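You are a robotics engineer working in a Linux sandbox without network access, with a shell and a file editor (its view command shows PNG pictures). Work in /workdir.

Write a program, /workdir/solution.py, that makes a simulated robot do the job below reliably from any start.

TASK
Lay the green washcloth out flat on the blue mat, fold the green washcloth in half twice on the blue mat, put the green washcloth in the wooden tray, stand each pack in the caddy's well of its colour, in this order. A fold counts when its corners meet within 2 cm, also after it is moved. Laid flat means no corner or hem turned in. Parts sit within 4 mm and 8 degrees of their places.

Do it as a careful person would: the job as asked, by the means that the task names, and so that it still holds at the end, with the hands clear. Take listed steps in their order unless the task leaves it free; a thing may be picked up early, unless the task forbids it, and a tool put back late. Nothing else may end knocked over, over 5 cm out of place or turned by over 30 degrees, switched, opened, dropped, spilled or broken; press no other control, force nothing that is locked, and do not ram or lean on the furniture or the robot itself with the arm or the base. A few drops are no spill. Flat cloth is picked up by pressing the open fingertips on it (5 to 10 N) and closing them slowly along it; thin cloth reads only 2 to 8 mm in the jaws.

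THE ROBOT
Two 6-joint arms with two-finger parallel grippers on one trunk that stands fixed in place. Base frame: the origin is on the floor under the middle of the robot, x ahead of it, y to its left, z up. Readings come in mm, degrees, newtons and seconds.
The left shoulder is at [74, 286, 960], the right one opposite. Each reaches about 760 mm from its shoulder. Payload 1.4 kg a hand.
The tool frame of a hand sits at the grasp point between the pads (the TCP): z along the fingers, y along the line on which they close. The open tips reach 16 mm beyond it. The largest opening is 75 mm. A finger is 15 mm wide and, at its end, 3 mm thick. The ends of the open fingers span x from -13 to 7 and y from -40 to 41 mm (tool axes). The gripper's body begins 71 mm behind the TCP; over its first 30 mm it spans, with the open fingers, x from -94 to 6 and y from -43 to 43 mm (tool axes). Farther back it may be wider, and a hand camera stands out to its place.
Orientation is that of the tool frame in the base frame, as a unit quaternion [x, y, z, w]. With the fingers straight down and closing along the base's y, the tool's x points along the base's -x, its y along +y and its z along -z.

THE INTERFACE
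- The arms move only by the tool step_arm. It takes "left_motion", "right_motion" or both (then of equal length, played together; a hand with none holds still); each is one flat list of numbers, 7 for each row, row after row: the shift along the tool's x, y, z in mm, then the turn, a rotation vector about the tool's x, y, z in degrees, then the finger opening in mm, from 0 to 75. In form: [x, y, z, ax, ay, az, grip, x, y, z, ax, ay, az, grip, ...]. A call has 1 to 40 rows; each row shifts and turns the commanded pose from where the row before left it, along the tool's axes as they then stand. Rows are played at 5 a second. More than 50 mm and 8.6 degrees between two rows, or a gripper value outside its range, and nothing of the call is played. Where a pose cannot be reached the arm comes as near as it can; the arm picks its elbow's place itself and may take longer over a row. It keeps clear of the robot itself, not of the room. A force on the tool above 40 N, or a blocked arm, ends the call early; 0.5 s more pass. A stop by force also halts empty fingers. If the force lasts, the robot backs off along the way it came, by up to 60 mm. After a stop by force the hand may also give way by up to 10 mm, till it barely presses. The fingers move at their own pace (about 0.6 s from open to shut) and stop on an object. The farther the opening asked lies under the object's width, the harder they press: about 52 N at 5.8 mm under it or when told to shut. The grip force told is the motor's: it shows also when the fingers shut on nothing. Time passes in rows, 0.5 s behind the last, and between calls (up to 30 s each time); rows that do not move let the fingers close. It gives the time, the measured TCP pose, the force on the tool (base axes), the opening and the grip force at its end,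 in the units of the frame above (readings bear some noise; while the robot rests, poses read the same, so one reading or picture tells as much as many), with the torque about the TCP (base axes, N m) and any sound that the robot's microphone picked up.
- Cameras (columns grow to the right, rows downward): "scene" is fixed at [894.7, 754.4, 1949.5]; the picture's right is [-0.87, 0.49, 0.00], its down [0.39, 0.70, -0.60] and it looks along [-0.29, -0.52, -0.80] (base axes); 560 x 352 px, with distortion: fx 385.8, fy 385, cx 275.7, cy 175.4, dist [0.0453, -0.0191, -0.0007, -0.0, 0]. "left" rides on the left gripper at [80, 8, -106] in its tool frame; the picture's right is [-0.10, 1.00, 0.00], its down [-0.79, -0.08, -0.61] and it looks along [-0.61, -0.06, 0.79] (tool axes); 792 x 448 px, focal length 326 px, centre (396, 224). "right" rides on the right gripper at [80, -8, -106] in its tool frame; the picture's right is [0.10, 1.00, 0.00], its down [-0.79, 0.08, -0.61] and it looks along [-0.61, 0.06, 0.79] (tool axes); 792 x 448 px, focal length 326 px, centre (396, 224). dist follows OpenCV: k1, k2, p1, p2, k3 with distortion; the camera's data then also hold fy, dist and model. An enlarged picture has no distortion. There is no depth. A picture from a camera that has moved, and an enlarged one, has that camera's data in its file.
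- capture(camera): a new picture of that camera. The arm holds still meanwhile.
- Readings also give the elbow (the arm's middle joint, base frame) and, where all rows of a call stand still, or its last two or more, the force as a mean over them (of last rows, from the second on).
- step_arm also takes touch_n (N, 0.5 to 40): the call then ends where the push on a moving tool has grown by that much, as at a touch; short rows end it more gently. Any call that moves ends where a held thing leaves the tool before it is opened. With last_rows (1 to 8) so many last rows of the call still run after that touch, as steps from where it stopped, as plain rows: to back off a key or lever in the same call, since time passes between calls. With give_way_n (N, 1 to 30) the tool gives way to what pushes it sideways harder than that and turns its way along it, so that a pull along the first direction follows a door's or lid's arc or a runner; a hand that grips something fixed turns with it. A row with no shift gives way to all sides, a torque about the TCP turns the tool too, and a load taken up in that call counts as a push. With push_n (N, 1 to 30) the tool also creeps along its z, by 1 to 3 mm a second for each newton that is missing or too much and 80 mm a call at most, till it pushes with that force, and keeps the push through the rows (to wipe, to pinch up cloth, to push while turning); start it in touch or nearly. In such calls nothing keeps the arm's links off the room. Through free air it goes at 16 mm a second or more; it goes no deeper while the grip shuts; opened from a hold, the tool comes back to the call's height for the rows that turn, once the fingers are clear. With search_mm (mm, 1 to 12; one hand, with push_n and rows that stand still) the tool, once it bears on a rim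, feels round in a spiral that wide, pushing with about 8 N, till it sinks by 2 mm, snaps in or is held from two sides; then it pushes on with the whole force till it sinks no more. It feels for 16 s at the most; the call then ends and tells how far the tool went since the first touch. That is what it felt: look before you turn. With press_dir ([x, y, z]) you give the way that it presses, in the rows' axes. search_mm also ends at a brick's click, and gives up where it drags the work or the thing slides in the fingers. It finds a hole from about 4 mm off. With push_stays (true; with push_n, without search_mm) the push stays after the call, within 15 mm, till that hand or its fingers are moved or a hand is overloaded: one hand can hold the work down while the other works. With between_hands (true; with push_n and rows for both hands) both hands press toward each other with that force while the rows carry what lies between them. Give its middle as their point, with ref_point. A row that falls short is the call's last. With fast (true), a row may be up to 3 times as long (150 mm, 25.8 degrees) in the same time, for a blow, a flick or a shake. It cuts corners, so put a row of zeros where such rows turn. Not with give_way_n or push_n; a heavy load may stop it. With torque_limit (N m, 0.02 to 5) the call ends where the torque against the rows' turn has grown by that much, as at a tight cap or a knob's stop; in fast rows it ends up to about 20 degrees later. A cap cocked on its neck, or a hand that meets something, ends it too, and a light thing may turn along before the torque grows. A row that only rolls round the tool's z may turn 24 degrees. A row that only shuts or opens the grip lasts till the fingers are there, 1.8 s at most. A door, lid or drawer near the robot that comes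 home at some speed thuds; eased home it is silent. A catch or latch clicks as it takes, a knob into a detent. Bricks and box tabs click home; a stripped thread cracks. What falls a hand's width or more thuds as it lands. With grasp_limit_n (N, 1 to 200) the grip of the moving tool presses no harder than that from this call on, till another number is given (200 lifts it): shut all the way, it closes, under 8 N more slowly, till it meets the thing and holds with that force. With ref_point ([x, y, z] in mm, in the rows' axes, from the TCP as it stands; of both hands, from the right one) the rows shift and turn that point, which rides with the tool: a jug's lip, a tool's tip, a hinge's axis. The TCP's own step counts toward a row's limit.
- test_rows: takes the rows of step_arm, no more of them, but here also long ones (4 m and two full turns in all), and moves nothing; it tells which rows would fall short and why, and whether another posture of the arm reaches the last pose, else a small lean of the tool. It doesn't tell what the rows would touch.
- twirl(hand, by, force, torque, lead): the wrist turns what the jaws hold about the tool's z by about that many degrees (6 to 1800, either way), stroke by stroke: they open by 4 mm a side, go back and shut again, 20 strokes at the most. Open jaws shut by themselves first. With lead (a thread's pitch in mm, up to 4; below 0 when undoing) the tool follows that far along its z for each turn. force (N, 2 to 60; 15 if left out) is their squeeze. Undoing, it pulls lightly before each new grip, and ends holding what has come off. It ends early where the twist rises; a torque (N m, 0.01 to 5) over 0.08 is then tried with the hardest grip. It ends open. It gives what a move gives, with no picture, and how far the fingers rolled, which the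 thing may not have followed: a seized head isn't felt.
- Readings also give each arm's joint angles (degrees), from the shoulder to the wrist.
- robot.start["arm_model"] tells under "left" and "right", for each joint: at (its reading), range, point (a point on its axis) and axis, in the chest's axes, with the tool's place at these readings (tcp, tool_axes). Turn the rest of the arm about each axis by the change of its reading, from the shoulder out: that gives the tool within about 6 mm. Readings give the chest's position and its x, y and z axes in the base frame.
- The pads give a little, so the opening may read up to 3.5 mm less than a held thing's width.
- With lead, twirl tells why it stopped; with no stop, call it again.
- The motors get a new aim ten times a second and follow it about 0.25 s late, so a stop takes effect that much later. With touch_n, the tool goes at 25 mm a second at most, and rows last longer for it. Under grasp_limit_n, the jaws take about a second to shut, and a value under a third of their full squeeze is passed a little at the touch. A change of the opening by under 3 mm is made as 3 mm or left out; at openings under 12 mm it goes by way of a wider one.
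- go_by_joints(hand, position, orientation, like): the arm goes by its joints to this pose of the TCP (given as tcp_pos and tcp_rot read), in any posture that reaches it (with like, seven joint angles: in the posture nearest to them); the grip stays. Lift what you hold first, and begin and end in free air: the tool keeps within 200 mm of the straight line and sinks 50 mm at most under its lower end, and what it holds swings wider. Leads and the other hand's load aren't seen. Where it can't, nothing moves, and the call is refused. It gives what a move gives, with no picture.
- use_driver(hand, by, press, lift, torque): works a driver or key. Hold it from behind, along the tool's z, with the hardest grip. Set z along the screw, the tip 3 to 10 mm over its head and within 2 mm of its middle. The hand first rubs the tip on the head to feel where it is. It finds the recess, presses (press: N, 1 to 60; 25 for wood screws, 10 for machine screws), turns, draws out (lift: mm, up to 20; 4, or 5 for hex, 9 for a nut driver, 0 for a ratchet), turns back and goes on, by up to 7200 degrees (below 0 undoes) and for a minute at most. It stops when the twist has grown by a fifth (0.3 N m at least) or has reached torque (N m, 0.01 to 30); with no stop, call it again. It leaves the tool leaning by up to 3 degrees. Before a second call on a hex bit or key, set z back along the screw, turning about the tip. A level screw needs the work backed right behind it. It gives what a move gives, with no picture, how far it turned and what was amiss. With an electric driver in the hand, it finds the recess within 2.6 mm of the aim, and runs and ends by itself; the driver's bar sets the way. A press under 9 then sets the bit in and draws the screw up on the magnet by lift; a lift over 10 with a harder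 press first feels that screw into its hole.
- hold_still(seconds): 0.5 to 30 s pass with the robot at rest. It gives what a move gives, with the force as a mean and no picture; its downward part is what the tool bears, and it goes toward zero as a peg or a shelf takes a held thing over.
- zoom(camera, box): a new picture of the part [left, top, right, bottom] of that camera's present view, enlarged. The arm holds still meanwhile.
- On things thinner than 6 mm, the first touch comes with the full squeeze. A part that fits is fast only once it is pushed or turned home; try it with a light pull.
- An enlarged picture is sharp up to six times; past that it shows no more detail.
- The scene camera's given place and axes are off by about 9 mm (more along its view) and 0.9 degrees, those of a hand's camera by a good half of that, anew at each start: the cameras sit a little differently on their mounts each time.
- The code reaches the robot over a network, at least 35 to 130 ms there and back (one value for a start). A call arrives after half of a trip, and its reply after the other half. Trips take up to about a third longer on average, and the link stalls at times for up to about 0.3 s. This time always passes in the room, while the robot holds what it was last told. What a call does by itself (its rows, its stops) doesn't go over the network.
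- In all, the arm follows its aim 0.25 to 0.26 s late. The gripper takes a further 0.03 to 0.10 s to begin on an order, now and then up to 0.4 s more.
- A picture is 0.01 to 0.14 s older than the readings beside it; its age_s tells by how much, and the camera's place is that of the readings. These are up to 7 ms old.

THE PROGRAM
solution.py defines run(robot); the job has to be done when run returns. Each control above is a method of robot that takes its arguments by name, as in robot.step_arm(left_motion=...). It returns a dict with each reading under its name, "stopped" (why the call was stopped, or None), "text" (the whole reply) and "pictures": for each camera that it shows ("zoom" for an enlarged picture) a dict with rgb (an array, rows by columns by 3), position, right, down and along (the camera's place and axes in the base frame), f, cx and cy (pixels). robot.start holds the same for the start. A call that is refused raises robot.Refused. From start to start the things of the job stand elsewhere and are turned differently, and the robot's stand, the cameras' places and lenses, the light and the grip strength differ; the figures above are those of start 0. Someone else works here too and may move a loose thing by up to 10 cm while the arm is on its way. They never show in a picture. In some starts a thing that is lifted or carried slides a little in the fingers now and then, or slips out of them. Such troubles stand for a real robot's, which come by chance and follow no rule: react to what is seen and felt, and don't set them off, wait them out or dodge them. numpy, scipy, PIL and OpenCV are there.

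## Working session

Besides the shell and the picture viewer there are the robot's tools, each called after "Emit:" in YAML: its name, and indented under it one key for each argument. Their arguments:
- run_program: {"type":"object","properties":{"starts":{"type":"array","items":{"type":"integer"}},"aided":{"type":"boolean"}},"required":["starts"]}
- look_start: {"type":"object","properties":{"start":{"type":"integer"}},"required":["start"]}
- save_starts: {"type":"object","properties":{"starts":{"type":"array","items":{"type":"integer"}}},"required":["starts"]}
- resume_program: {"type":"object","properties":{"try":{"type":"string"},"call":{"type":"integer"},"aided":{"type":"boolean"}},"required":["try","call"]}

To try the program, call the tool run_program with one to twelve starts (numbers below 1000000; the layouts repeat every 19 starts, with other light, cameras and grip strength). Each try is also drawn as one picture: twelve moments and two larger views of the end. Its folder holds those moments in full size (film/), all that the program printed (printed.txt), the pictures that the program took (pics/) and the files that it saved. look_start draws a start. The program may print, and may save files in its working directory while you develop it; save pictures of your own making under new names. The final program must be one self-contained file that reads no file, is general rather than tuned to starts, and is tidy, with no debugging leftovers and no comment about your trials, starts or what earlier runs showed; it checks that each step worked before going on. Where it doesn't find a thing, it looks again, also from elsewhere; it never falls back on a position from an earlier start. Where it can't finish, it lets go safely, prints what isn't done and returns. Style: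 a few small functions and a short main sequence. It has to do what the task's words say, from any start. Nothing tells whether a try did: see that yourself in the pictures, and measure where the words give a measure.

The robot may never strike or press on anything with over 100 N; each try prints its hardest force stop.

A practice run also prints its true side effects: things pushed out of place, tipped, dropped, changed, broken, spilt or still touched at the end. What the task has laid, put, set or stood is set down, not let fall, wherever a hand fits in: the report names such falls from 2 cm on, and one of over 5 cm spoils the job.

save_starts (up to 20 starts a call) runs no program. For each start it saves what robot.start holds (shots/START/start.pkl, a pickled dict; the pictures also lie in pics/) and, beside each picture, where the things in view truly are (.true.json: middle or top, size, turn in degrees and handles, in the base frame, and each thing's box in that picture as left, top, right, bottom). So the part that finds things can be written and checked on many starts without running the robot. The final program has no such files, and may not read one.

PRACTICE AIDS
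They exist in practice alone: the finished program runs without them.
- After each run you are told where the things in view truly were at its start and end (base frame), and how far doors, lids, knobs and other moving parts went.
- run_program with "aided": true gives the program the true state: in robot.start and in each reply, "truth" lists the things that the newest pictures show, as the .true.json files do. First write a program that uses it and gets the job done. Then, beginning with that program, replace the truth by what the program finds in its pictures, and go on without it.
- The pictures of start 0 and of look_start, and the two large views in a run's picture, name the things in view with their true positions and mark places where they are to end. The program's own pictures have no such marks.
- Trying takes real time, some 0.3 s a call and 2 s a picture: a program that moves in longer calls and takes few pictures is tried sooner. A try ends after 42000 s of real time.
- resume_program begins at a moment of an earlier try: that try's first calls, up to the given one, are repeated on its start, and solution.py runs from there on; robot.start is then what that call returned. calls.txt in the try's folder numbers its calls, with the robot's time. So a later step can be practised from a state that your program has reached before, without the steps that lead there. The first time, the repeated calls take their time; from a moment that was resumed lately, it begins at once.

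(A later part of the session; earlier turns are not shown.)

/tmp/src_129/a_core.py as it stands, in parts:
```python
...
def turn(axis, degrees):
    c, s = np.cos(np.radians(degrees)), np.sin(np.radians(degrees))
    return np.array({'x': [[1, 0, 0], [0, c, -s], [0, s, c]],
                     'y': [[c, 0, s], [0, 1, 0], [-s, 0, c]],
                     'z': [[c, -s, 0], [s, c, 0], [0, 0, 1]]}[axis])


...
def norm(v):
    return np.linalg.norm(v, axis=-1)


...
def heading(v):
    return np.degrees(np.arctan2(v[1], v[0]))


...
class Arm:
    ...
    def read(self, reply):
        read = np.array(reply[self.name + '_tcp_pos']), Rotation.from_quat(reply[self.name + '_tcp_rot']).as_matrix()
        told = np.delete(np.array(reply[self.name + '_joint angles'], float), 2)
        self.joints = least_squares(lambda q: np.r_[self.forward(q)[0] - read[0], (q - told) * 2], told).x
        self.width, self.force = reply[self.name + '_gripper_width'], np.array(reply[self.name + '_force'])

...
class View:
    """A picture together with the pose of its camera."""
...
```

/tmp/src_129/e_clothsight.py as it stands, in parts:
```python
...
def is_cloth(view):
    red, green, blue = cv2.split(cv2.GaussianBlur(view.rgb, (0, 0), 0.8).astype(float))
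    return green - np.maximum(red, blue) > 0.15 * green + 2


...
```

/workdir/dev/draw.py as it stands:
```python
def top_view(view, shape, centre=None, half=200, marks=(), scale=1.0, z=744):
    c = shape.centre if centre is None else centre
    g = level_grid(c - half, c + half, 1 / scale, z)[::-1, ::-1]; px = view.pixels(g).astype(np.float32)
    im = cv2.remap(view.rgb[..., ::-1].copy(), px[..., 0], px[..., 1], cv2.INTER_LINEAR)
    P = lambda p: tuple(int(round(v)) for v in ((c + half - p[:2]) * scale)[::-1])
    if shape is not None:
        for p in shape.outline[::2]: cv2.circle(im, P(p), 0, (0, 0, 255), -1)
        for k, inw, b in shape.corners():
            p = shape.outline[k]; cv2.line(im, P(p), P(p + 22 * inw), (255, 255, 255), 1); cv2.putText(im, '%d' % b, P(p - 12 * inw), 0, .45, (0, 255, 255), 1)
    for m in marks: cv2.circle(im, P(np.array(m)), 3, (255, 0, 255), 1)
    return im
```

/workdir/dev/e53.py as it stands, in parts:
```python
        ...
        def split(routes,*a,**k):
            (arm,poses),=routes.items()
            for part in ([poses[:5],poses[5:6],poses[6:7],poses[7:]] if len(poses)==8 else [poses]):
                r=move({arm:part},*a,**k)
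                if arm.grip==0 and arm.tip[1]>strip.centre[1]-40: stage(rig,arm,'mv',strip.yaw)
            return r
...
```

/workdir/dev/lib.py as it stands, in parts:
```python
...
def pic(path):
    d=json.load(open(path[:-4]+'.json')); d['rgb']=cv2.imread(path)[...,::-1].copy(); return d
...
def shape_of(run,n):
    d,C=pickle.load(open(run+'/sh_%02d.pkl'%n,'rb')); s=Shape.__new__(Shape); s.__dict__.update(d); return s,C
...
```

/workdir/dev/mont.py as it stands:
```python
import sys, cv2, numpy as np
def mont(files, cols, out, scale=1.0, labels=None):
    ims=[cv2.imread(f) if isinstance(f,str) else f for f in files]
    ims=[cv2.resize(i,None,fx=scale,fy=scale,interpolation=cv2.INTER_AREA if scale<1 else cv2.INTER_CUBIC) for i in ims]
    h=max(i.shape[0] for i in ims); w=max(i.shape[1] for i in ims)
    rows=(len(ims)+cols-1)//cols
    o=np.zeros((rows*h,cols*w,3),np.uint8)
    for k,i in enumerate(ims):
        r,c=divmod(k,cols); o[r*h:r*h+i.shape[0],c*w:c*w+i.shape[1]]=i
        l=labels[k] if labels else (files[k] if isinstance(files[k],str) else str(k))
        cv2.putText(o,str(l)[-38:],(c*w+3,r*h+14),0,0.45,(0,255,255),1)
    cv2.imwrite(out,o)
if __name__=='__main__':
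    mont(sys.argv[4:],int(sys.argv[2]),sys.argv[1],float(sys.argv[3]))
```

View /tmp/b.png

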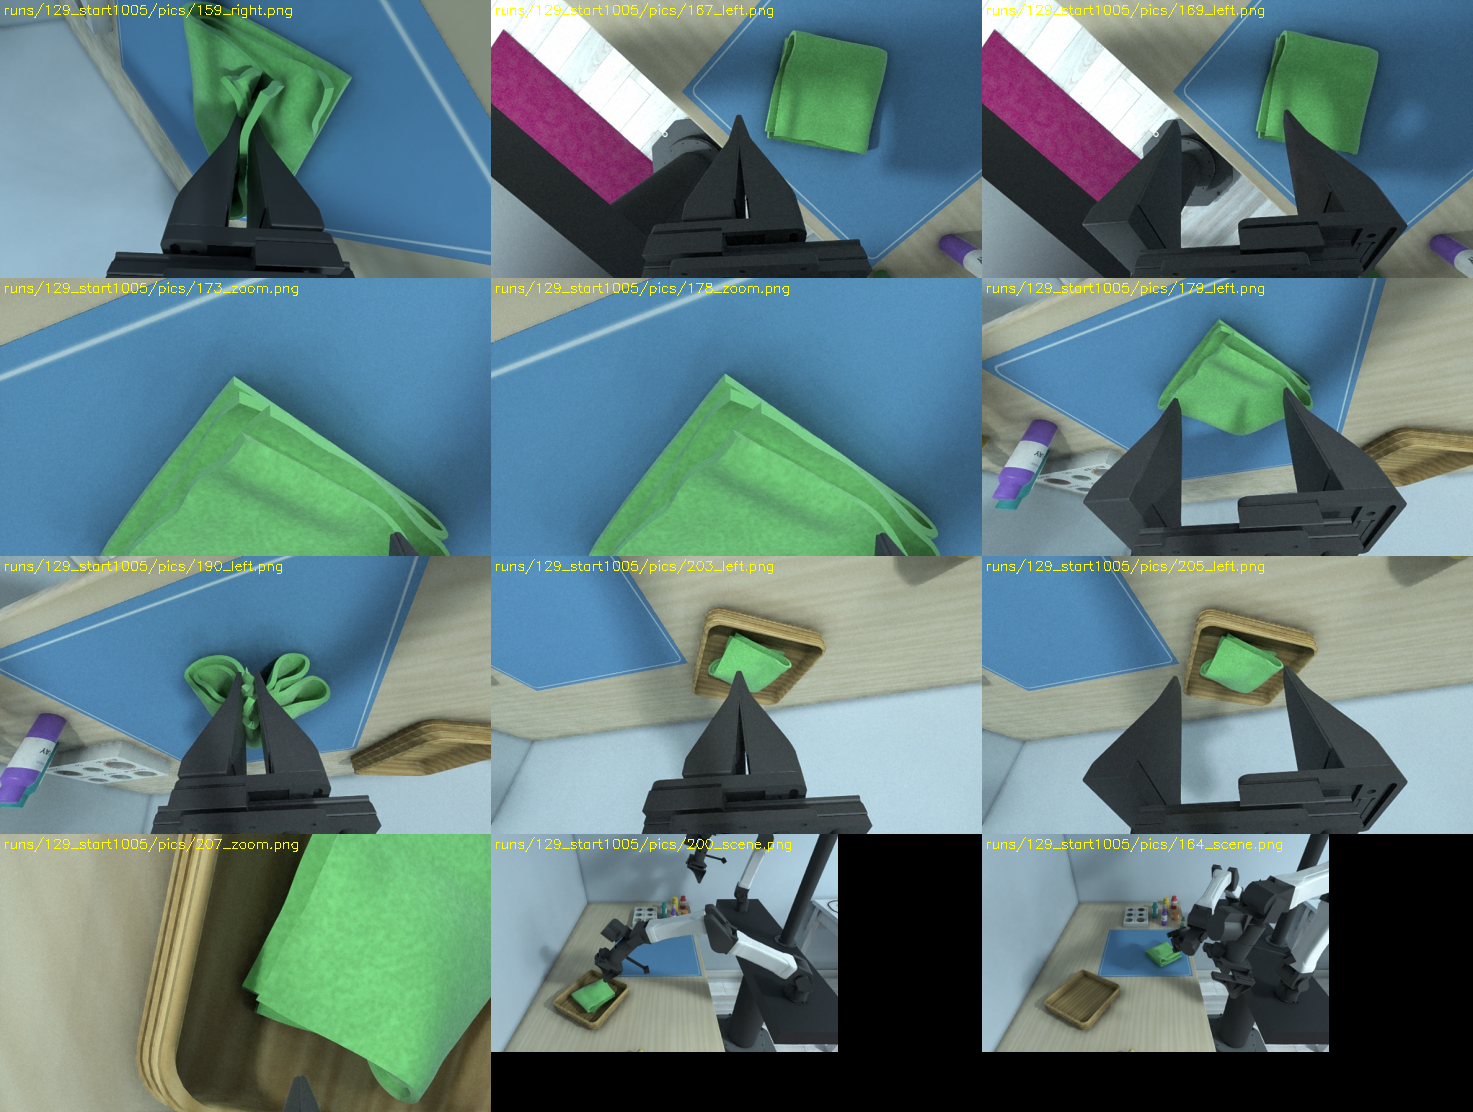

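```bash
cd /workdir && cat dev/lib.py; cat src/e_clothsight.py; ls runs/*/gaps.pkl | wc -l; cat dev/traystat.py | head -50
```

```text
import json,glob,pickle,os,sys
exec(''.join(open(f).read() for f in sorted(glob.glob('/workdir/src/[a-y]_*.py'))))
sys.path.insert(0,'/workdir/dev')
from mont import mont
np.set_printoptions(suppress=True,linewidth=220,precision=1)
def pic(path):
    d=json.load(open(path[:-4]+'.json')); d['rgb']=cv2.imread(path)[...,::-1].copy(); return d
def undump(d,arms=None):
    v=View(dict(rgb=d['rgb'],f=d['focal'][0],cx=d['centre'][0]+.5,cy=d['centre'][1]+.5),(d['place'],d['axes']))
    v.joints,v.way,v.width=d['joints'],d['way'],d['width']; v.arm=arms[d['arm']] if arms else Arm(d['arm'] or 'left'); return v
def arms_of(ck):
    d=pickle.load(open(ck,'rb')); A={}
    for s in d['arms']: a=Arm(s['name']); a.errors=np.r_[s['errors'],0,0][:17]; a.lens=s.get('lens'); A[a.name]=a
    return A,d
def run_view(path,arm,width=0):
    """a View with the calibrated pose, from a picture saved by a run"""
    d=pic(path); v=View(d); R=v.axes@arm.mount[1].T; U,_,W=np.linalg.svd(R); R=U@W
    q=arm.inverse((v.place-R@arm.mount[0],R)); v.place,v.axes=arm.camera_pose(arm.true_pose(q,0,arm.errors)); v.arm,v.joints,v.way,v.width=arm,q,np.zeros(6),width
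    return v
exec(open('/workdir/dev/draw.py').read())

def rig_of(run):
    A,d=arms_of(sorted(glob.glob(run+'/ck_lay_flat1.pkl'))[0]); rig=Rig.__new__(Rig); rig.__dict__.update(d['rig']); rig.left,rig.right=rig.arms=A['left'],A['right']
    t=rig.tray; rig.tray=Shape.__new__(Shape); rig.tray.__dict__.update(t); w=rig.wall; rig.wall=Block([0,0],0); rig.wall.__dict__.update(w); return rig

def pic_of(run):
    calls=[int(l.split()[0][1:]) for l in open(run+'/log.txt') if l.startswith('  #') and (' capture ' in l or ' zoom ' in l)]
    return dict(zip(calls,sorted(f for f in glob.glob(run+'/pics/*.png') if not f.split('/')[-1].startswith('000'))))
def shape_of(run,n):
    d,C=pickle.load(open(run+'/sh_%02d.pkl'%n,'rb')); s=Shape.__new__(Shape); s.__dict__.update(d); return s,C
def rect(v,c,half=110,step=0.7,z=747):
    g=level_grid(c-half,c+half,step,z)[::-1,::-1]; px=v.pixels(g).astype(np.float32)
    return cv2.remap(v.rgb[...,::-1].copy(),px[...,0],px[...,1],cv2.INTER_LINEAR),lambda p:tuple(int(round(x)) for x in ((c+half-p[:2])/step)[::-1])
def realigns(run):
    """each realign call of a run: stage, shape, true corners, view, point, fit"""
    import re
    rig=rig_of(run); P=pic_of(run); n=call=w=0; stage=''
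    for l in open(run+'/log.txt'):
        if l.startswith('SEE'): n=int(l.split()[1])
        if l.startswith('CHECKPOINT'): stage=l.split()[1]; k=0
        if l.startswith('  #'):
            call=int(l.split()[0][1:]); m=re.findall(r' w(-?[\d.]+)',l); w=float(m[0]) if m else w
        if l.startswith('realign'):
            f=P[call]; arm=rig.left if 'left' in f else rig.right; s,C=shape_of(run,n); k+=1
            yield stage,k,s,C,run_view(f,arm,w),np.array(eval(re.search(r'\) (\[.*?\]) 100',l)[1])),eval(l.split('->')[1])
# ---------------------------------------------------------------- seeing the cloth and the tray

CLOTH, TRAY, TRAY_TOP, TRAY_FLOOR = 254.0, 205.0, TABLE + 40, TABLE + 5
ONE_LAYER, TWO_LAYERS, FOUR_LAYERS = (TABLE + 4,), (TABLE + 7,), (TABLE + 6, TABLE + 16)    # heights of the outline


def is_cloth(view):
    red, green, blue = cv2.split(cv2.GaussianBlur(view.rgb, (0, 0), 0.8).astype(float))
    return green - np.maximum(red, blue) > 0.15 * green + 2


def is_tray(view):
    red, _, blue = cv2.split(cv2.GaussianBlur(view.rgb, (0, 0), 1.0) + 1.0)
    warmth = np.log(red / blue)
    warmth -= np.median(np.r_[0, warmth[is_wood(view)]])
    return morph(morph((warmth > 0.21) & (warmth < 0.7) & view.coloured(26, 16, 20), cv2.MORPH_CLOSE, 5), cv2.MORPH_OPEN, 5)


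class Shape:
    """An outline on the table, counter-clockwise, with the smallest rectangle round it."""

    def __init__(self, outline, levels, unseen):
        self.levels, self.unseen = levels, unseen
        self.area = cv2.contourArea(outline.astype(np.float32), oriented=True)
        outline, self.area = outline[::1 if self.area > 0 else -1], abs(self.area)
        run = np.r_[0, np.cumsum(norm(np.diff(outline, axis=0)))]
        self.outline = np.array([np.interp(np.arange(0, run[-1], 2.0), run, part) for part in outline.T]).T
        centre, size, yaw = cv2.minAreaRect(self.outline.astype(np.float32))
        self.centre, self.yaw = np.array(centre), wrap(yaw, 90)
        self.size = np.array(size if abs(wrap(yaw, 180)) < 45 else size[::-1])
        self.box = rectangle(self.centre, self.size, self.yaw)      # near right, far right, far left, near left

    def angles(self, reach):
        """The inner angle at each point, between the chords to the points so many mm before and after it."""
        before, after = (np.roll(self.outline, k * reach // 2, 0) - self.outline for k in (1, -1))
        return (heading(before.T) - heading(after.T)) % 360

    def corners(self):
        """The outline's corners in their order, as (index, the way inward, how unlike a cloth's own corner it is)."""
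        fine, wide = self.angles(10), self.angles(28)
        both, found = fine + wide, []
        for k in np.nonzero((both == minimum_filter1d(both, 21, mode='wrap')) & (wide < 132))[0]:
            flanks = self.outline[[k - 17, (k + 17) % len(both)]] - self.outline[k]
            found.append((k, unit(unit(flanks).sum(0)), max(0, fine[k] - 100) + abs(wide[k] - 85)))
        return found

    def tip(self, outward):
        return self.outline[(self.outline @ toward(outward)).argmax()]

    def squared(self, outward):
        """The corner of the box round that part of the outline which lies farthest in a heading from the shape's own."""
        axes, signs = turn('z', self.yaw)[:2, :2], np.sign(toward(outward))
        part = self.outline[norm(self.outline - self.tip(self.yaw + outward)) < 40]
        return axes @ (signs * (part @ axes * signs).max(0))

    def tips(self):
        """The outline's points that lie farthest toward the box's corners."""
        return np.array([self.tip(self.yaw + angle) for angle in (-135, -45, 45, 135)])

    def fills(self, low, high, slack):
        """Whether it is a rectangle with sides in these ranges, whose corners lack no more than the slack."""
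        lacking = max(norm(self.outline - corner).min() for corner in self.box)
        return bool(np.all((self.size > low) & (self.size < high)) and lacking < slack and not len(self.unseen))


def shapes(rig, views, is_thing, levels):
    """The things of one colour to the left of the packs, the largest first; each part is taken from the best picture."""
    step, layers = 2.0, []
    grids = np.array([level_grid(rig.mat[:2] - [330, 200], rig.mat[:2] + [420, 660], step, z) for z in levels])
    for view in views:
        thing = is_thing(view)
        shown = seen_on(view, ~hidden_by_hand(view, 18) | thing & ~hidden_by_hand(view, 0), grids).all(0)
        layers.append((shown, shown * sample(thing, view.pixels(grids)).min(0)))
    known, cover = np.zeros(grids.shape[1:3], bool), np.zeros(grids.shape[1:3])
    for shown, thing in sorted(layers, key=lambda layer: -layer[1].sum()):
        known, cover = known | shown, np.where(known, cover, thing)
    cover, found = cv2.GaussianBlur(cover, (0, 0), 0.6), []
    for cells in outlines(cover > 0.5, 4000 / step ** 2):
        cut = sample(morph(~known, cv2.MORPH_DILATE, 5), cells) > 0.5
        outline = grids[0, 0, 0, :2] + step * sharpen_outline(cells, cover, 2.0)[0][:, ::-1]
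        found.append(Shape(outline, levels, outline[cut & (cut.sum() > 3)]))
    return found


def best_view(rig, arm, points):
    """The pose from which a camera sees most of the points past shut or open fingers, from as steeply as may be."""
    view, opened = (blank_view(arm, parked(arm), width) for width in (0, 75))
    free, (place, axes) = ~hidden_by_hand(view, 18) | ~hidden_by_hand(opened, 18), arm.camera_mount(arm.errors)
    middle, options = (points.min(0) + points.max(0)) / 2, []
    for off, tilt, ahead, aside in itertools.product(range(-90, 91, 30), range(-30, 41, 10), (22, 28, 34), (-18, 0, 18)):
        R = facing(arm.bearing(middle) + off, tilt)
        ray, view.axes = R @ turn('y', -ahead) @ turn('x', aside)[:, 2], R @ axes
        for height in (280, 320, 360, 400, 440) if ray[2] < -0.5 else ():
            view.place = middle + ray * height / ray[2]
            pixels = view.pixels(points)
            columns, rows = pixels[view.inside(pixels, 6)].astype(int).T
            cost = np.degrees(np.arccos(-ray[2])) + 0.02 * height + 0.04 * abs(off) + 0.1 * abs(aside)
            options.append((cost - 160 * free[rows, columns].sum() / len(points), (view.place - R @ place, R)))
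    for _, pose in sorted(options, key=lambda option: option[0]):
        if pose[0][0] > 225 and arm.side * pose[0][1] > -90 and arm.reaches(pose, 5) and clearance(pose, 75, []) > 40:
            return pose
    raise GiveUp('a part of the table cannot be looked at')


def ring(centre, radius, z):
    return np.array([at(centre + radius * toward(angle), z) for angle in range(0, 360, 10)])


def see(rig, find, places, radius):
    """Look at places in turn until find gives a shape, and then from as many sides as it takes to see all of it."""
    arm, views, places = rig.left, [], list(places)
    wanted = ring(places.pop(0), radius, TABLE)
    for _ in range(len(places) + 4):
        arm.grip = 0.0
        rig.swing({arm: best_view(rig, arm, wanted), rig.right: parked(rig.right)})
        for width in (0, 75):
            if width:
                rig.set_grip([arm], width, rows=4)
            views.append(rig.look(arm))
            shape = find(views)
            if shape is not None and not len(shape.unseen):
                return shape
        if shape is not None:
            wanted = np.concatenate([ring(point, 45, TABLE)[::6] for point in shape.unseen[::1 + len(shape.unseen) // 12]]
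                                    + [ring(shape.centre, shape.size.mean() / 2, TABLE)])
        elif places:
            wanted = ring(places.pop(0), radius, TABLE)
    return shape


def table_places(rig):
    return [rig.mat[:2] + offset for offset in ([0, 0], [-60, 340], [200, 300], [80, 520])]


def see_cloth(rig, levels=ONE_LAYER):
    def find(views):
        return next(iter(shapes(rig, views, is_cloth, levels)), None)

    rough = find([View(rig.robot.capture(camera='scene')['pictures']['scene'])])
    places = table_places(rig) if rough is None else [rough.centre] + table_places(rig)
    cloth = see(rig, find, places, 190 if rough is None else min(190, norm(rough.size) / 2 + 20))
    if cloth is None:
        raise GiveUp('the washcloth was not found')
    return cloth


def fit_tray(shape):
    """How much of the tray's square an outline follows at best, and that square."""
    def score(fits):
        out = np.array([np.abs((shape.outline - fit[:2]) @ turn('z', fit[2])[:2, :2]).max(1) for fit in fits]) - TRAY / 2
        return np.sum(1 / (1 + (out / 5) ** 2), 1) / (2 * TRAY)

    fit, share = max((climb(score, [*shape.centre, shape.yaw + off], [12, 12, 4], 5) for off in (-20, 0, 20)),
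                     key=lambda fit: fit[1])
    return share, Shape(rectangle(fit[:2], (TRAY, TRAY), fit[2])[[0, 1, 2, 3, 0]], shape.levels, shape.unseen[:0])


def tray_in(rig, views):
    """The tray's square, or else a brown shape that is not all seen and may be a part of it."""
    found = [shape for shape in shapes(rig, views, is_tray, (TABLE + 3, TRAY_TOP - 2)) if shape.size.max() < 1.7 * TRAY]
    share, square = max(map(fit_tray, found), key=lambda fit: fit[0], default=(0, None))
    return square if share > 0.66 else next((shape for shape in found if len(shape.unseen)), None)


def see_tray(rig, views=()):
    rough = tray_in(rig, views) or rig.tray
    places = ([rough.centre] if rough else []) + table_places(rig)[::-1]
    tray = see(rig, lambda views: tray_in(rig, views), places, 165)
    if tray is None or len(tray.unseen):
        raise GiveUp('the wooden tray was not found')
    rig.tray = tray


def cloth_edges(view, z):
    """Where a picture's green edges lie if they are at the height z, and which of its pixels are free of the hand."""
    free = ~hidden_by_hand(view, 12)
    edges = np.concatenate([np.zeros((0, 2))] + outlines(is_cloth(view), 300))
    return view.on_level(edges[view.inside(edges, 2) & (sample(free, edges) > 0.5)], z)[:, :2], free


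def free_corner(view, outward, near, radius):
    """The tip of the square corner that sticks out farthest in a heading, near a point; None if there is none."""
    edges, _ = cloth_edges(view, ONE_LAYER[0])
    edges = edges[norm(edges - near[:2]) < radius]
    if len(edges) < 50:
        return None
    tip = edges[(edges @ toward(outward)).argmax()]
    flanks = edges[np.abs(norm(edges - tip) - 15) < 3] - tip
    sides = wrap(heading(flanks.T) - outward + 180)
    if not (sides > 0).any() or not (sides < 0).any() or not 72 < sides.max() - sides.min() < 108:
        return None
    return tip


def tips_near(view, point, radius):
    """The sharp tips of the cloth's outline near a point, in an enlarged picture."""
    cloth = is_cloth(view) | view.coloured(72, 14, 20, 235)     # hems may glint
    found = [Shape(view.on_level(edge, TABLE + 8)[:, :2], (), ()) for edge in outlines(cloth, 5000)]
    tips = np.concatenate([np.zeros((0, 2))] + [shape.outline[shape.angles(4) < 125] for shape in found])
    return tips[(norm(tips - point) < radius) & view.inside(view.pixels(np.insert(tips, 2, TABLE + 8, 1)), 15)]


def is_smooth(view, pad):
    """Whether a picture shows no hem turned back across the pad's top."""
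    grid = level_grid(24 - pad.size / 2, pad.size / 2 - 24, 1.0, 0) @ turn('z', pad.yaw).T + at(pad.centre, TABLE + 25)
    shade = sample(cv2.GaussianBlur(np.log(view.rgb[..., 1] + 8.0), (0, 0), 1.2), view.pixels(grid))
    return np.sum((np.hypot(*np.gradient(shade)) > 0.09) & seen_on(view, ~hidden_by_hand(view, 8), grid)) < 150


def realign(cloth, view, point, radius, guess=np.zeros(3)):
    """How the outline near a point must shift and turn to lie on the edges that a picture shows; None if it won't."""
    edges, free = cloth_edges(view, cloth.levels[0])
    near = cloth.outline[norm(cloth.outline - point) < radius]
    near = near[seen_on(view, free, np.c_[near, np.full(len(near), cloth.levels[0])])] - point
    if len(edges) < 20 or len(near) < 12:
        return None
    tree = cKDTree(edges)

    def score(fits):
        moved = np.array([near @ turn('z', fit[2])[:2, :2].T + fit[:2] for fit in fits])
        gaps = tree.query(point + moved, distance_upper_bound=40)[0]
        return np.mean(1 / (1 + (gaps / 3) ** 2), 1) - norm((fits - guess) * [0.002, 0.002, 0.004])

    fit, agreement = climb(score, guess, [7, 7, 2], 6)
    return fit if agreement > 0.42 else None


4
exec(open('/workdir/dev/lib.py').read())
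import re
T=lambda l:np.array(eval(re.search(r'\[\[.*?\]\]',l)[0]),float); mid=lambda l:np.array(re.search(r'mid \[(.*?)\]',l)[1].split(),float)
sp=lambda P:max(norm(x-y) for x in P for y in P)
def own(C,m): return (C[:,:2]-C[:,:2].mean(0))@turn('z',heading(m[:2]-C[:,:2].mean(0)))[:2,:2], heading(m[:2]-C[:,:2].mean(0))
rows=[]
for run in sorted(r for p in sys.argv[1:] for r in glob.glob('runs/'+p)):
  L=open(run+'/log.txt').read().split('\n')
  for k in [i for i,l in enumerate(L) if l.startswith('into_tray') and 'True' in l]:
    j=max(i for i in range(k) if L[i].startswith('CHECKPOINT into_tray'))
    lb=[l for l in L[:j] if l.startswith('TRUE')][-1]; le=[l for l in L[k:] if l.startswith('TRUE')][0]; B,E=T(lb),T(le); o=np.argsort(B[:,2]); (b,hb),(e,he)=own(B[o],mid(lb)),own(E[o],mid(le))
    pl=[l for l in L[j:k] if l.startswith('pinch')][-1]; pt=np.array(eval(re.search(r'\[.*?\]',pl)[0])); yaw=float(re.search(r'R\((-?\d+)',pl)[1]); w=re.search(r'([\d.]+)\)\]',[l for l in L[j:k] if l.startswith('PINCH')][-1])[1]
    P=(pt-B[o,:2])@turn('z',yaw)[:2,:2]; f=lambda v:' '.join('%3.0f'%x for x in v)
    rows.append((o[0]%2,b,e,P))
    print(run[5:].replace('start',''),'L1=%d'%o[0],'w',w,'inset',f(P[:,0]),'| lat0',f(-P[:,1]),'| dlat',f(e[:,1]-b[:,1]),'| dalong',f(e[:,0]-b[:,0]),'| sp %2.0f>%2.0f'%(sp(b),sp(e)),'yaw %3.0f %3.0f'%(hb-yaw,he))
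for par in (0,1):
    R=[r for r in rows if r[0]==par]; D=np.array([r[2]-r[1] for r in R]); E=np.array([r[2] for r in R]); ok=np.abs(D).max((1,2))<30
    print(par,len(R),'dlat mean',D[ok,:,1].mean(0).round(1),'sd',D[ok,:,1].std(0).round(1),'dalong',D[ok,:,0].mean(0).round(1),D[ok,:,0].std(0).round(1),'end lat',E[ok,:,1].mean(0).round(1),E[ok,:,1].std(0).round(1),'along',E[ok,:,0].mean(0).round(1),E[ok,:,0].std(0).round(1))
```

```bash
cd /workdir && cat > dev/o_final.py <<'E'
exec(open('/workdir/dev/lib.py').read())
import re
T=lambda l:np.array(eval(re.search(r'\[\[.*?\]\]',l)[0]),float)
sp=lambda P:max(norm(x-y) for x in P for y in P)
rows=[]
for run in sorted(r for p in sys.argv[1:] for r in glob.glob('runs/'+p)):
  if not os.path.exists(run+'/log.txt'): continue
  L=open(run+'/log.txt').read().split('\n')
  for k in [i for i,l in enumerate(L) if l.startswith('into_tray') and 'True' in l]:
    try:
      n=int([l for l in L[k:] if l.startswith('SEE')][0].split()[1]); s,C=shape_of(run,n)
      le=[l for l in L[k:] if l.startswith('TRUE')][0]; E=T(le); mid=np.array(re.search(r'mid \[(.*?)\]',le)[1].split(),float)
    except Exception as e: continue
    ax=heading(mid[:2]-E[:,:2].mean(0)); o=(s.outline-s.centre)@turn('z',ax)[:2,:2]
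    rows.append((sp(E[:,:2]),run[5:],s.size.min(),s.size.max(),np.sqrt(s.area),np.ptp(o[:,0]),np.ptp(o[:,1]),mid[2],np.sort(E[:,2])))
for r in sorted(rows,key=lambda r:r[0]): print('%3.0f %-14s min %3.0f max %3.0f rt %5.1f len %3.0f wid %3.0f z %3.0f'%r[:8],r[8])
E
python3 dev/o_final.py '109*' '11[0-9]*' '12[0-7]*' 2>&1 | tail -90
```

```text
  7 118_start49    min 135 max 136 rt 130.8 len 183 wid 178 z 758 [748. 753. 761. 767.]
  7 118_start45    min 135 max 156 rt 139.9 len 191 wid 187 z 759 [748. 755. 761. 767.]
  7 120_start60    min 139 max 149 rt 136.1 len 186 wid 176 z 759 [748. 755. 760. 766.]
  8 118_start58    min 136 max 139 rt 132.5 len 184 wid 176 z 760 [748. 754. 758. 767.]
  9 118_start42    min 138 max 150 rt 138.2 len 183 wid 187 z 760 [748. 753. 758. 765.]
  9 120_start52    min 139 max 153 rt 135.7 len 187 wid 176 z 760 [748. 754. 761. 767.]
  9 118_start48    min 139 max 141 rt 134.4 len 181 wid 176 z 760 [748. 755. 758. 768.]
 10 118_start41    min 136 max 143 rt 132.6 len 183 wid 172 z 759 [748. 753. 761. 767.]
 11 120_start59    min 138 max 148 rt 137.6 len 184 wid 186 z 759 [748. 755. 759. 767.]
 11 109_start32    min 135 max 137 rt 130.8 len 184 wid 176 z 758 [748. 755. 760. 769.]
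 12 120_start54    min 134 max 140 rt 131.8 len 181 wid 180 z 757 [748. 752. 758. 766.]
 12 120_start56    min 136 max 140 rt 132.5 len 185 wid 177 z 762 [748. 756. 760. 765.]
 12 120_start62    min 134 max 137 rt 129.6 len 183 wid 170 z 760 [748. 752. 759. 772.]
 13 109_start37    min 135 max 144 rt 134.0 len 184 wid 179 z 760 [748. 752. 758. 766.]
 13 109_start31    min 140 max 151 rt 137.0 len 194 wid 179 z 760 [748. 755. 756. 765.]
 14 118_start53    min 139 max 139 rt 132.2 len 181 wid 178 z 759 [749. 755. 757. 765.]
 14 120_start56    min 135 max 136 rt 131.9 len 185 wid 180 z 758 [748. 751. 755. 762.]
 14 118_start47    min 144 max 147 rt 138.7 len 187 wid 181 z 760 [748. 753. 756. 763.]
 14 109_start35    min 140 max 144 rt 133.5 len 189 wid 174 z 760 [748. 756. 761. 767.]
 15 118_start46    min 144 max 146 rt 137.3 len 189 wid 174 z 760 [748. 757. 762. 771.]
 15 109_start33    min 138 max 150 rt 137.4 len 179 wid 185 z 760 [748. 752. 755. 764.]
 16 109_start40    min 136 max 150 rt 137.4 len 185 wid 185 z 759 [748. 755. 761. 766.]
 18 120_start59    min 137 max 152 rt 140.4 len 186 wid 191 z 758 [749. 753. 758. 762.]
 18 118_start57    min 139 max 141 rt 131.0 len 159 wid 183 z 762 [748. 751. 762. 764.]
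 18 118_start51    min 137 max 140 rt 134.4 len 185 wid 185 z 759 [748. 751. 756. 764.]
 19 109_start36    min 135 max 145 rt 134.5 len 187 wid 177 z 760 [748. 753. 756. 764.]
 20 120_start62    min 139 max 146 rt 135.2 len 187 wid 183 z 759 [748. 748. 755. 763.]
 22 120_start52    min 142 max 145 rt 134.3 len 179 wid 176 z 760 [748. 752. 755. 762.]
 24 120_start54    min 135 max 140 rt 127.9 len 173 wid 166 z 761 [748. 753. 758. 766.]
 27 120_start61    min 143 max 148 rt 134.6 len 188 wid 172 z 761 [748. 753. 753. 755.]
 28 120_start55    min 138 max 152 rt 136.9 len 182 wid 181 z 758 [748. 752. 760. 767.]
 81 118_start50    min 152 max 161 rt 142.6 len 203 wid 191 z 761 [748. 749. 753. 760.]
```

```bash
cd /workdir && cat > dev/o_width.py <<'E'
exec(open('/workdir/dev/lib.py').read())
import re
T=lambda l:np.array(eval(re.search(r'\[\[.*?\]\]',l)[0]),float)
sp=lambda P:max(norm(x-y) for x in P for y in P)
rows=[]
for run in sorted(r for p in sys.argv[1:] for r in glob.glob('runs/'+p)):
  if not os.path.exists(run+'/log.txt'): continue
  L=open(run+'/log.txt').read().split('\n')
  for k in [i for i,l in enumerate(L) if l.startswith('into_tray') and 'True' in l]:
    try:
      j=max(i for i in range(k) if L[i].startswith('PINCH'))
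      le=[l for l in L[k:] if l.startswith('TRUE')][0]; E=T(le)
    except Exception as e: continue
    w=[re.findall(r' w(-?[\d.]+)',l)[0] for l in L[j:k] if l.startswith('  #') and 'step_arm' in l and re.findall(r' w(-?[\d.]+)',l)]
    rows.append((sp(E[:,:2]),run[5:],' '.join(w)))
for r in sorted(rows,key=lambda r:r[0]): print('%3.0f %-14s %s'%r)
E
python3 dev/o_width.py '109*' '11[0-9]*' '12[0-7]*' 2>&1 | tail -90; sed -n 170,205p runs/129_start1005/calls.txt | tr '\n' ';'; sed -n '/^def pinch(/,/^def pinch_top/p' src/d_pinch.py; grep -n "def holds" -A4 src/*.py
```

```text
  7 118_start49    7.7 7.7 6.5 6.5 43.7 43.7 0.0
  7 118_start45    8.8 8.8 8.5 8.5 43.5 43.5 0.0
  7 120_start60    8.6 8.6 7.5 7.5 44.2 44.2 0.0
  8 118_start58    7.4 7.4 6.4 6.4 43.6 43.6 0.0
  9 118_start42    8.8 8.8 8.4 8.4 44.1 44.1 0.0
  9 120_start52    8.5 8.5 8.1 8.1 43.7 43.7 0.0
  9 118_start48    8.3 8.1 7.8 7.8 44.4 44.4 0.0
 10 118_start41    9.0 8.8 6.9 6.8 43.6 43.6 0.0
 11 120_start59    7.9 7.9 7.6 7.4 44.3 44.3 0.0
 11 109_start32    8.5 8.5 7.7 7.7 43.6 43.7 0.0
 12 120_start54    8.4 8.4 7.4 7.4 43.7 43.7 0.0
 12 120_start56    8.8 8.8 7.8 7.8 43.7 43.7 0.0
 12 120_start62    8.8 8.8 7.2 7.2 44.0 44.0 0.0
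 13 109_start37    8.5 8.5 7.4 7.4 44.4 44.4 0.0
 13 109_start31    9.7 9.5 7.8 7.8 44.5 44.5 0.0
 14 118_start53    7.6 7.6 6.9 6.9 44.4 44.4 0.0
 14 120_start56    8.8 8.8 8.2 8.2 43.5 43.5 0.0
 14 118_start47    8.1 7.8 7.4 7.4 43.4 43.7 0.0
 14 109_start35    7.5 7.3 6.2 6.2 43.8 43.8 0.0
 15 118_start46    8.9 8.9 7.0 7.0 44.4 44.4 0.0
 15 109_start33    10.5 10.5 9.9 9.9 44.1 44.1 0.0
 16 109_start40    8.5 8.5 7.8 7.8 44.4 44.4 0.0
 18 120_start59    8.8 8.8 8.6 8.5 44.1 44.1 0.0
 18 118_start57    8.8 8.8 8.0 8.0 43.8 43.8 0.0
 18 118_start51    8.4 8.4 6.3 6.3 43.9 43.9 0.0
 19 109_start36    8.7 8.7 8.3 8.3 43.7 43.7 0.0
 20 120_start62    8.0 8.0 7.8 7.8 44.0 44.0 0.0
 22 120_start52    9.4 9.4 9.0 9.0 43.9 43.9 0.0
 24 120_start54    7.8 7.8 6.5 6.5 44.0 44.0 0.0
 27 120_start61    8.2 8.2 7.4 7.4 44.5 44.5 0.0
 28 120_start55    10.3 10.3 9.9 9.9 44.5 44.5 0.0
 81 118_start50    8.1 8.1 6.3 6.3 44.0 44.0 0.0
170 327.4 s step_arm;171 331.9 s step_arm;172 332.0 s capture;173 333.1 s go_by_joints;174 335.4 s step_arm;175 335.5 s capture;176 338.0 s step_arm;177 338.0 s capture;178 343.3 s step_arm;179 343.3 s zoom;180 344.1 s go_by_joints;181 348.9 s step_arm;182 350.9 s step_arm;183 351.0 s capture;184 356.0 s step_arm;185 356.0 s capture;186 358.1 s step_arm;187 358.1 s capture;188 362.1 s step_arm;189 362.1 s capture;190 379.3 s step_arm;191 379.4 s capture;192 381.0 s step_arm;193 383.7 s step_arm;194 383.8 s capture;195 385.0 s step_arm;196 386.4 s step_arm;197 387.7 s step_arm;198 389.7 s step_arm;199 391.9 s step_arm;200 394.6 s step_arm;201 399.0 s step_arm;202 401.4 s step_arm;203 402.8 s step_arm;204 404.1 s step_arm;205 404.2 s capture;def pinch(rig, spots, still=None, layers=1):
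    """Press the open fingertips on the cloth, close them slowly and ease off; tells whether all hands hold."""
    rig.move({arm: [tip_pose(p, TABLE + 28, R)] for arm, (p, R) in spots.items()}, 20, rest=2)
    rig.settle(spots, 2.0, 1)
    press(rig, spots, layers)
    if not work_jaws(rig, spots, 0, 12, still):
        rig.set_grip(spots, 0, rows=2)
    rig.move({arm: [tip_pose(arm.tip, max(TABLE + 14, arm.tip[2]), R)] for arm, (_, R) in spots.items()}, 8)
    return all(holds(arm) for arm in spots)


def let_go(rig, arms, width=30.0, still=None):
    work_jaws(rig, arms, width, 4, still)
    rig.move({arm: [shifted(arm.aim, UP * 25), shifted(arm.aim, UP * max(30, HOVER + 35 - arm.tip[2]))] for arm in arms}, 15)


def pinch_top(rig, spots, least=2.1, most=4.45):
src/d_pinch.py:25:def holds(arm):
src/d_pinch.py-26-    return arm.grip == 0 and arm.width > 0.9
src/d_pinch.py-27-
src/d_pinch.py-28-
src/d_pinch.py-29-def softness(arm, point):
```

```bash
cd /workdir && cat > /tmp/m.py <<'E'
exec(open('/workdir/dev/lib.py').read())
ims=[];labs=[]
for run in sorted(glob.glob('runs/12[89]_start*')):
    P=sorted(glob.glob(run+'/pics/*.png'),key=lambda f:int(f.split('/')[-1].split('_')[0]))
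    k=max(i for i,f in enumerate(P) if 'left' in f)
    z=P[k+1]; l=P[k]
    d=pic(l); v=View(d); m=is_cloth(v); n,lab,st,c=cv2.connectedComponentsWithStats(m.astype(np.uint8)); i=1+st[1:,4].argmax(); cx,cy=c[i].astype(int)
    im=cv2.copyMakeBorder(d['rgb'][...,::-1],120,120,120,120,0)[cy+120-85:cy+120+85,cx+120-110:cx+120+110]
    a=cv2.resize(im,(330,255),interpolation=cv2.INTER_CUBIC); b=cv2.resize(cv2.imread(z),(400,226)); b=cv2.copyMakeBorder(b,0,29,0,0,0)[:,35:365]
    ims+=[np.vstack([a,b[:226]])]; labs+=[run[-4:]]
mont(ims,5,'/tmp/b.png',1.0,labs)
E
python3 /tmp/m.py
```

```text
(no output)
```

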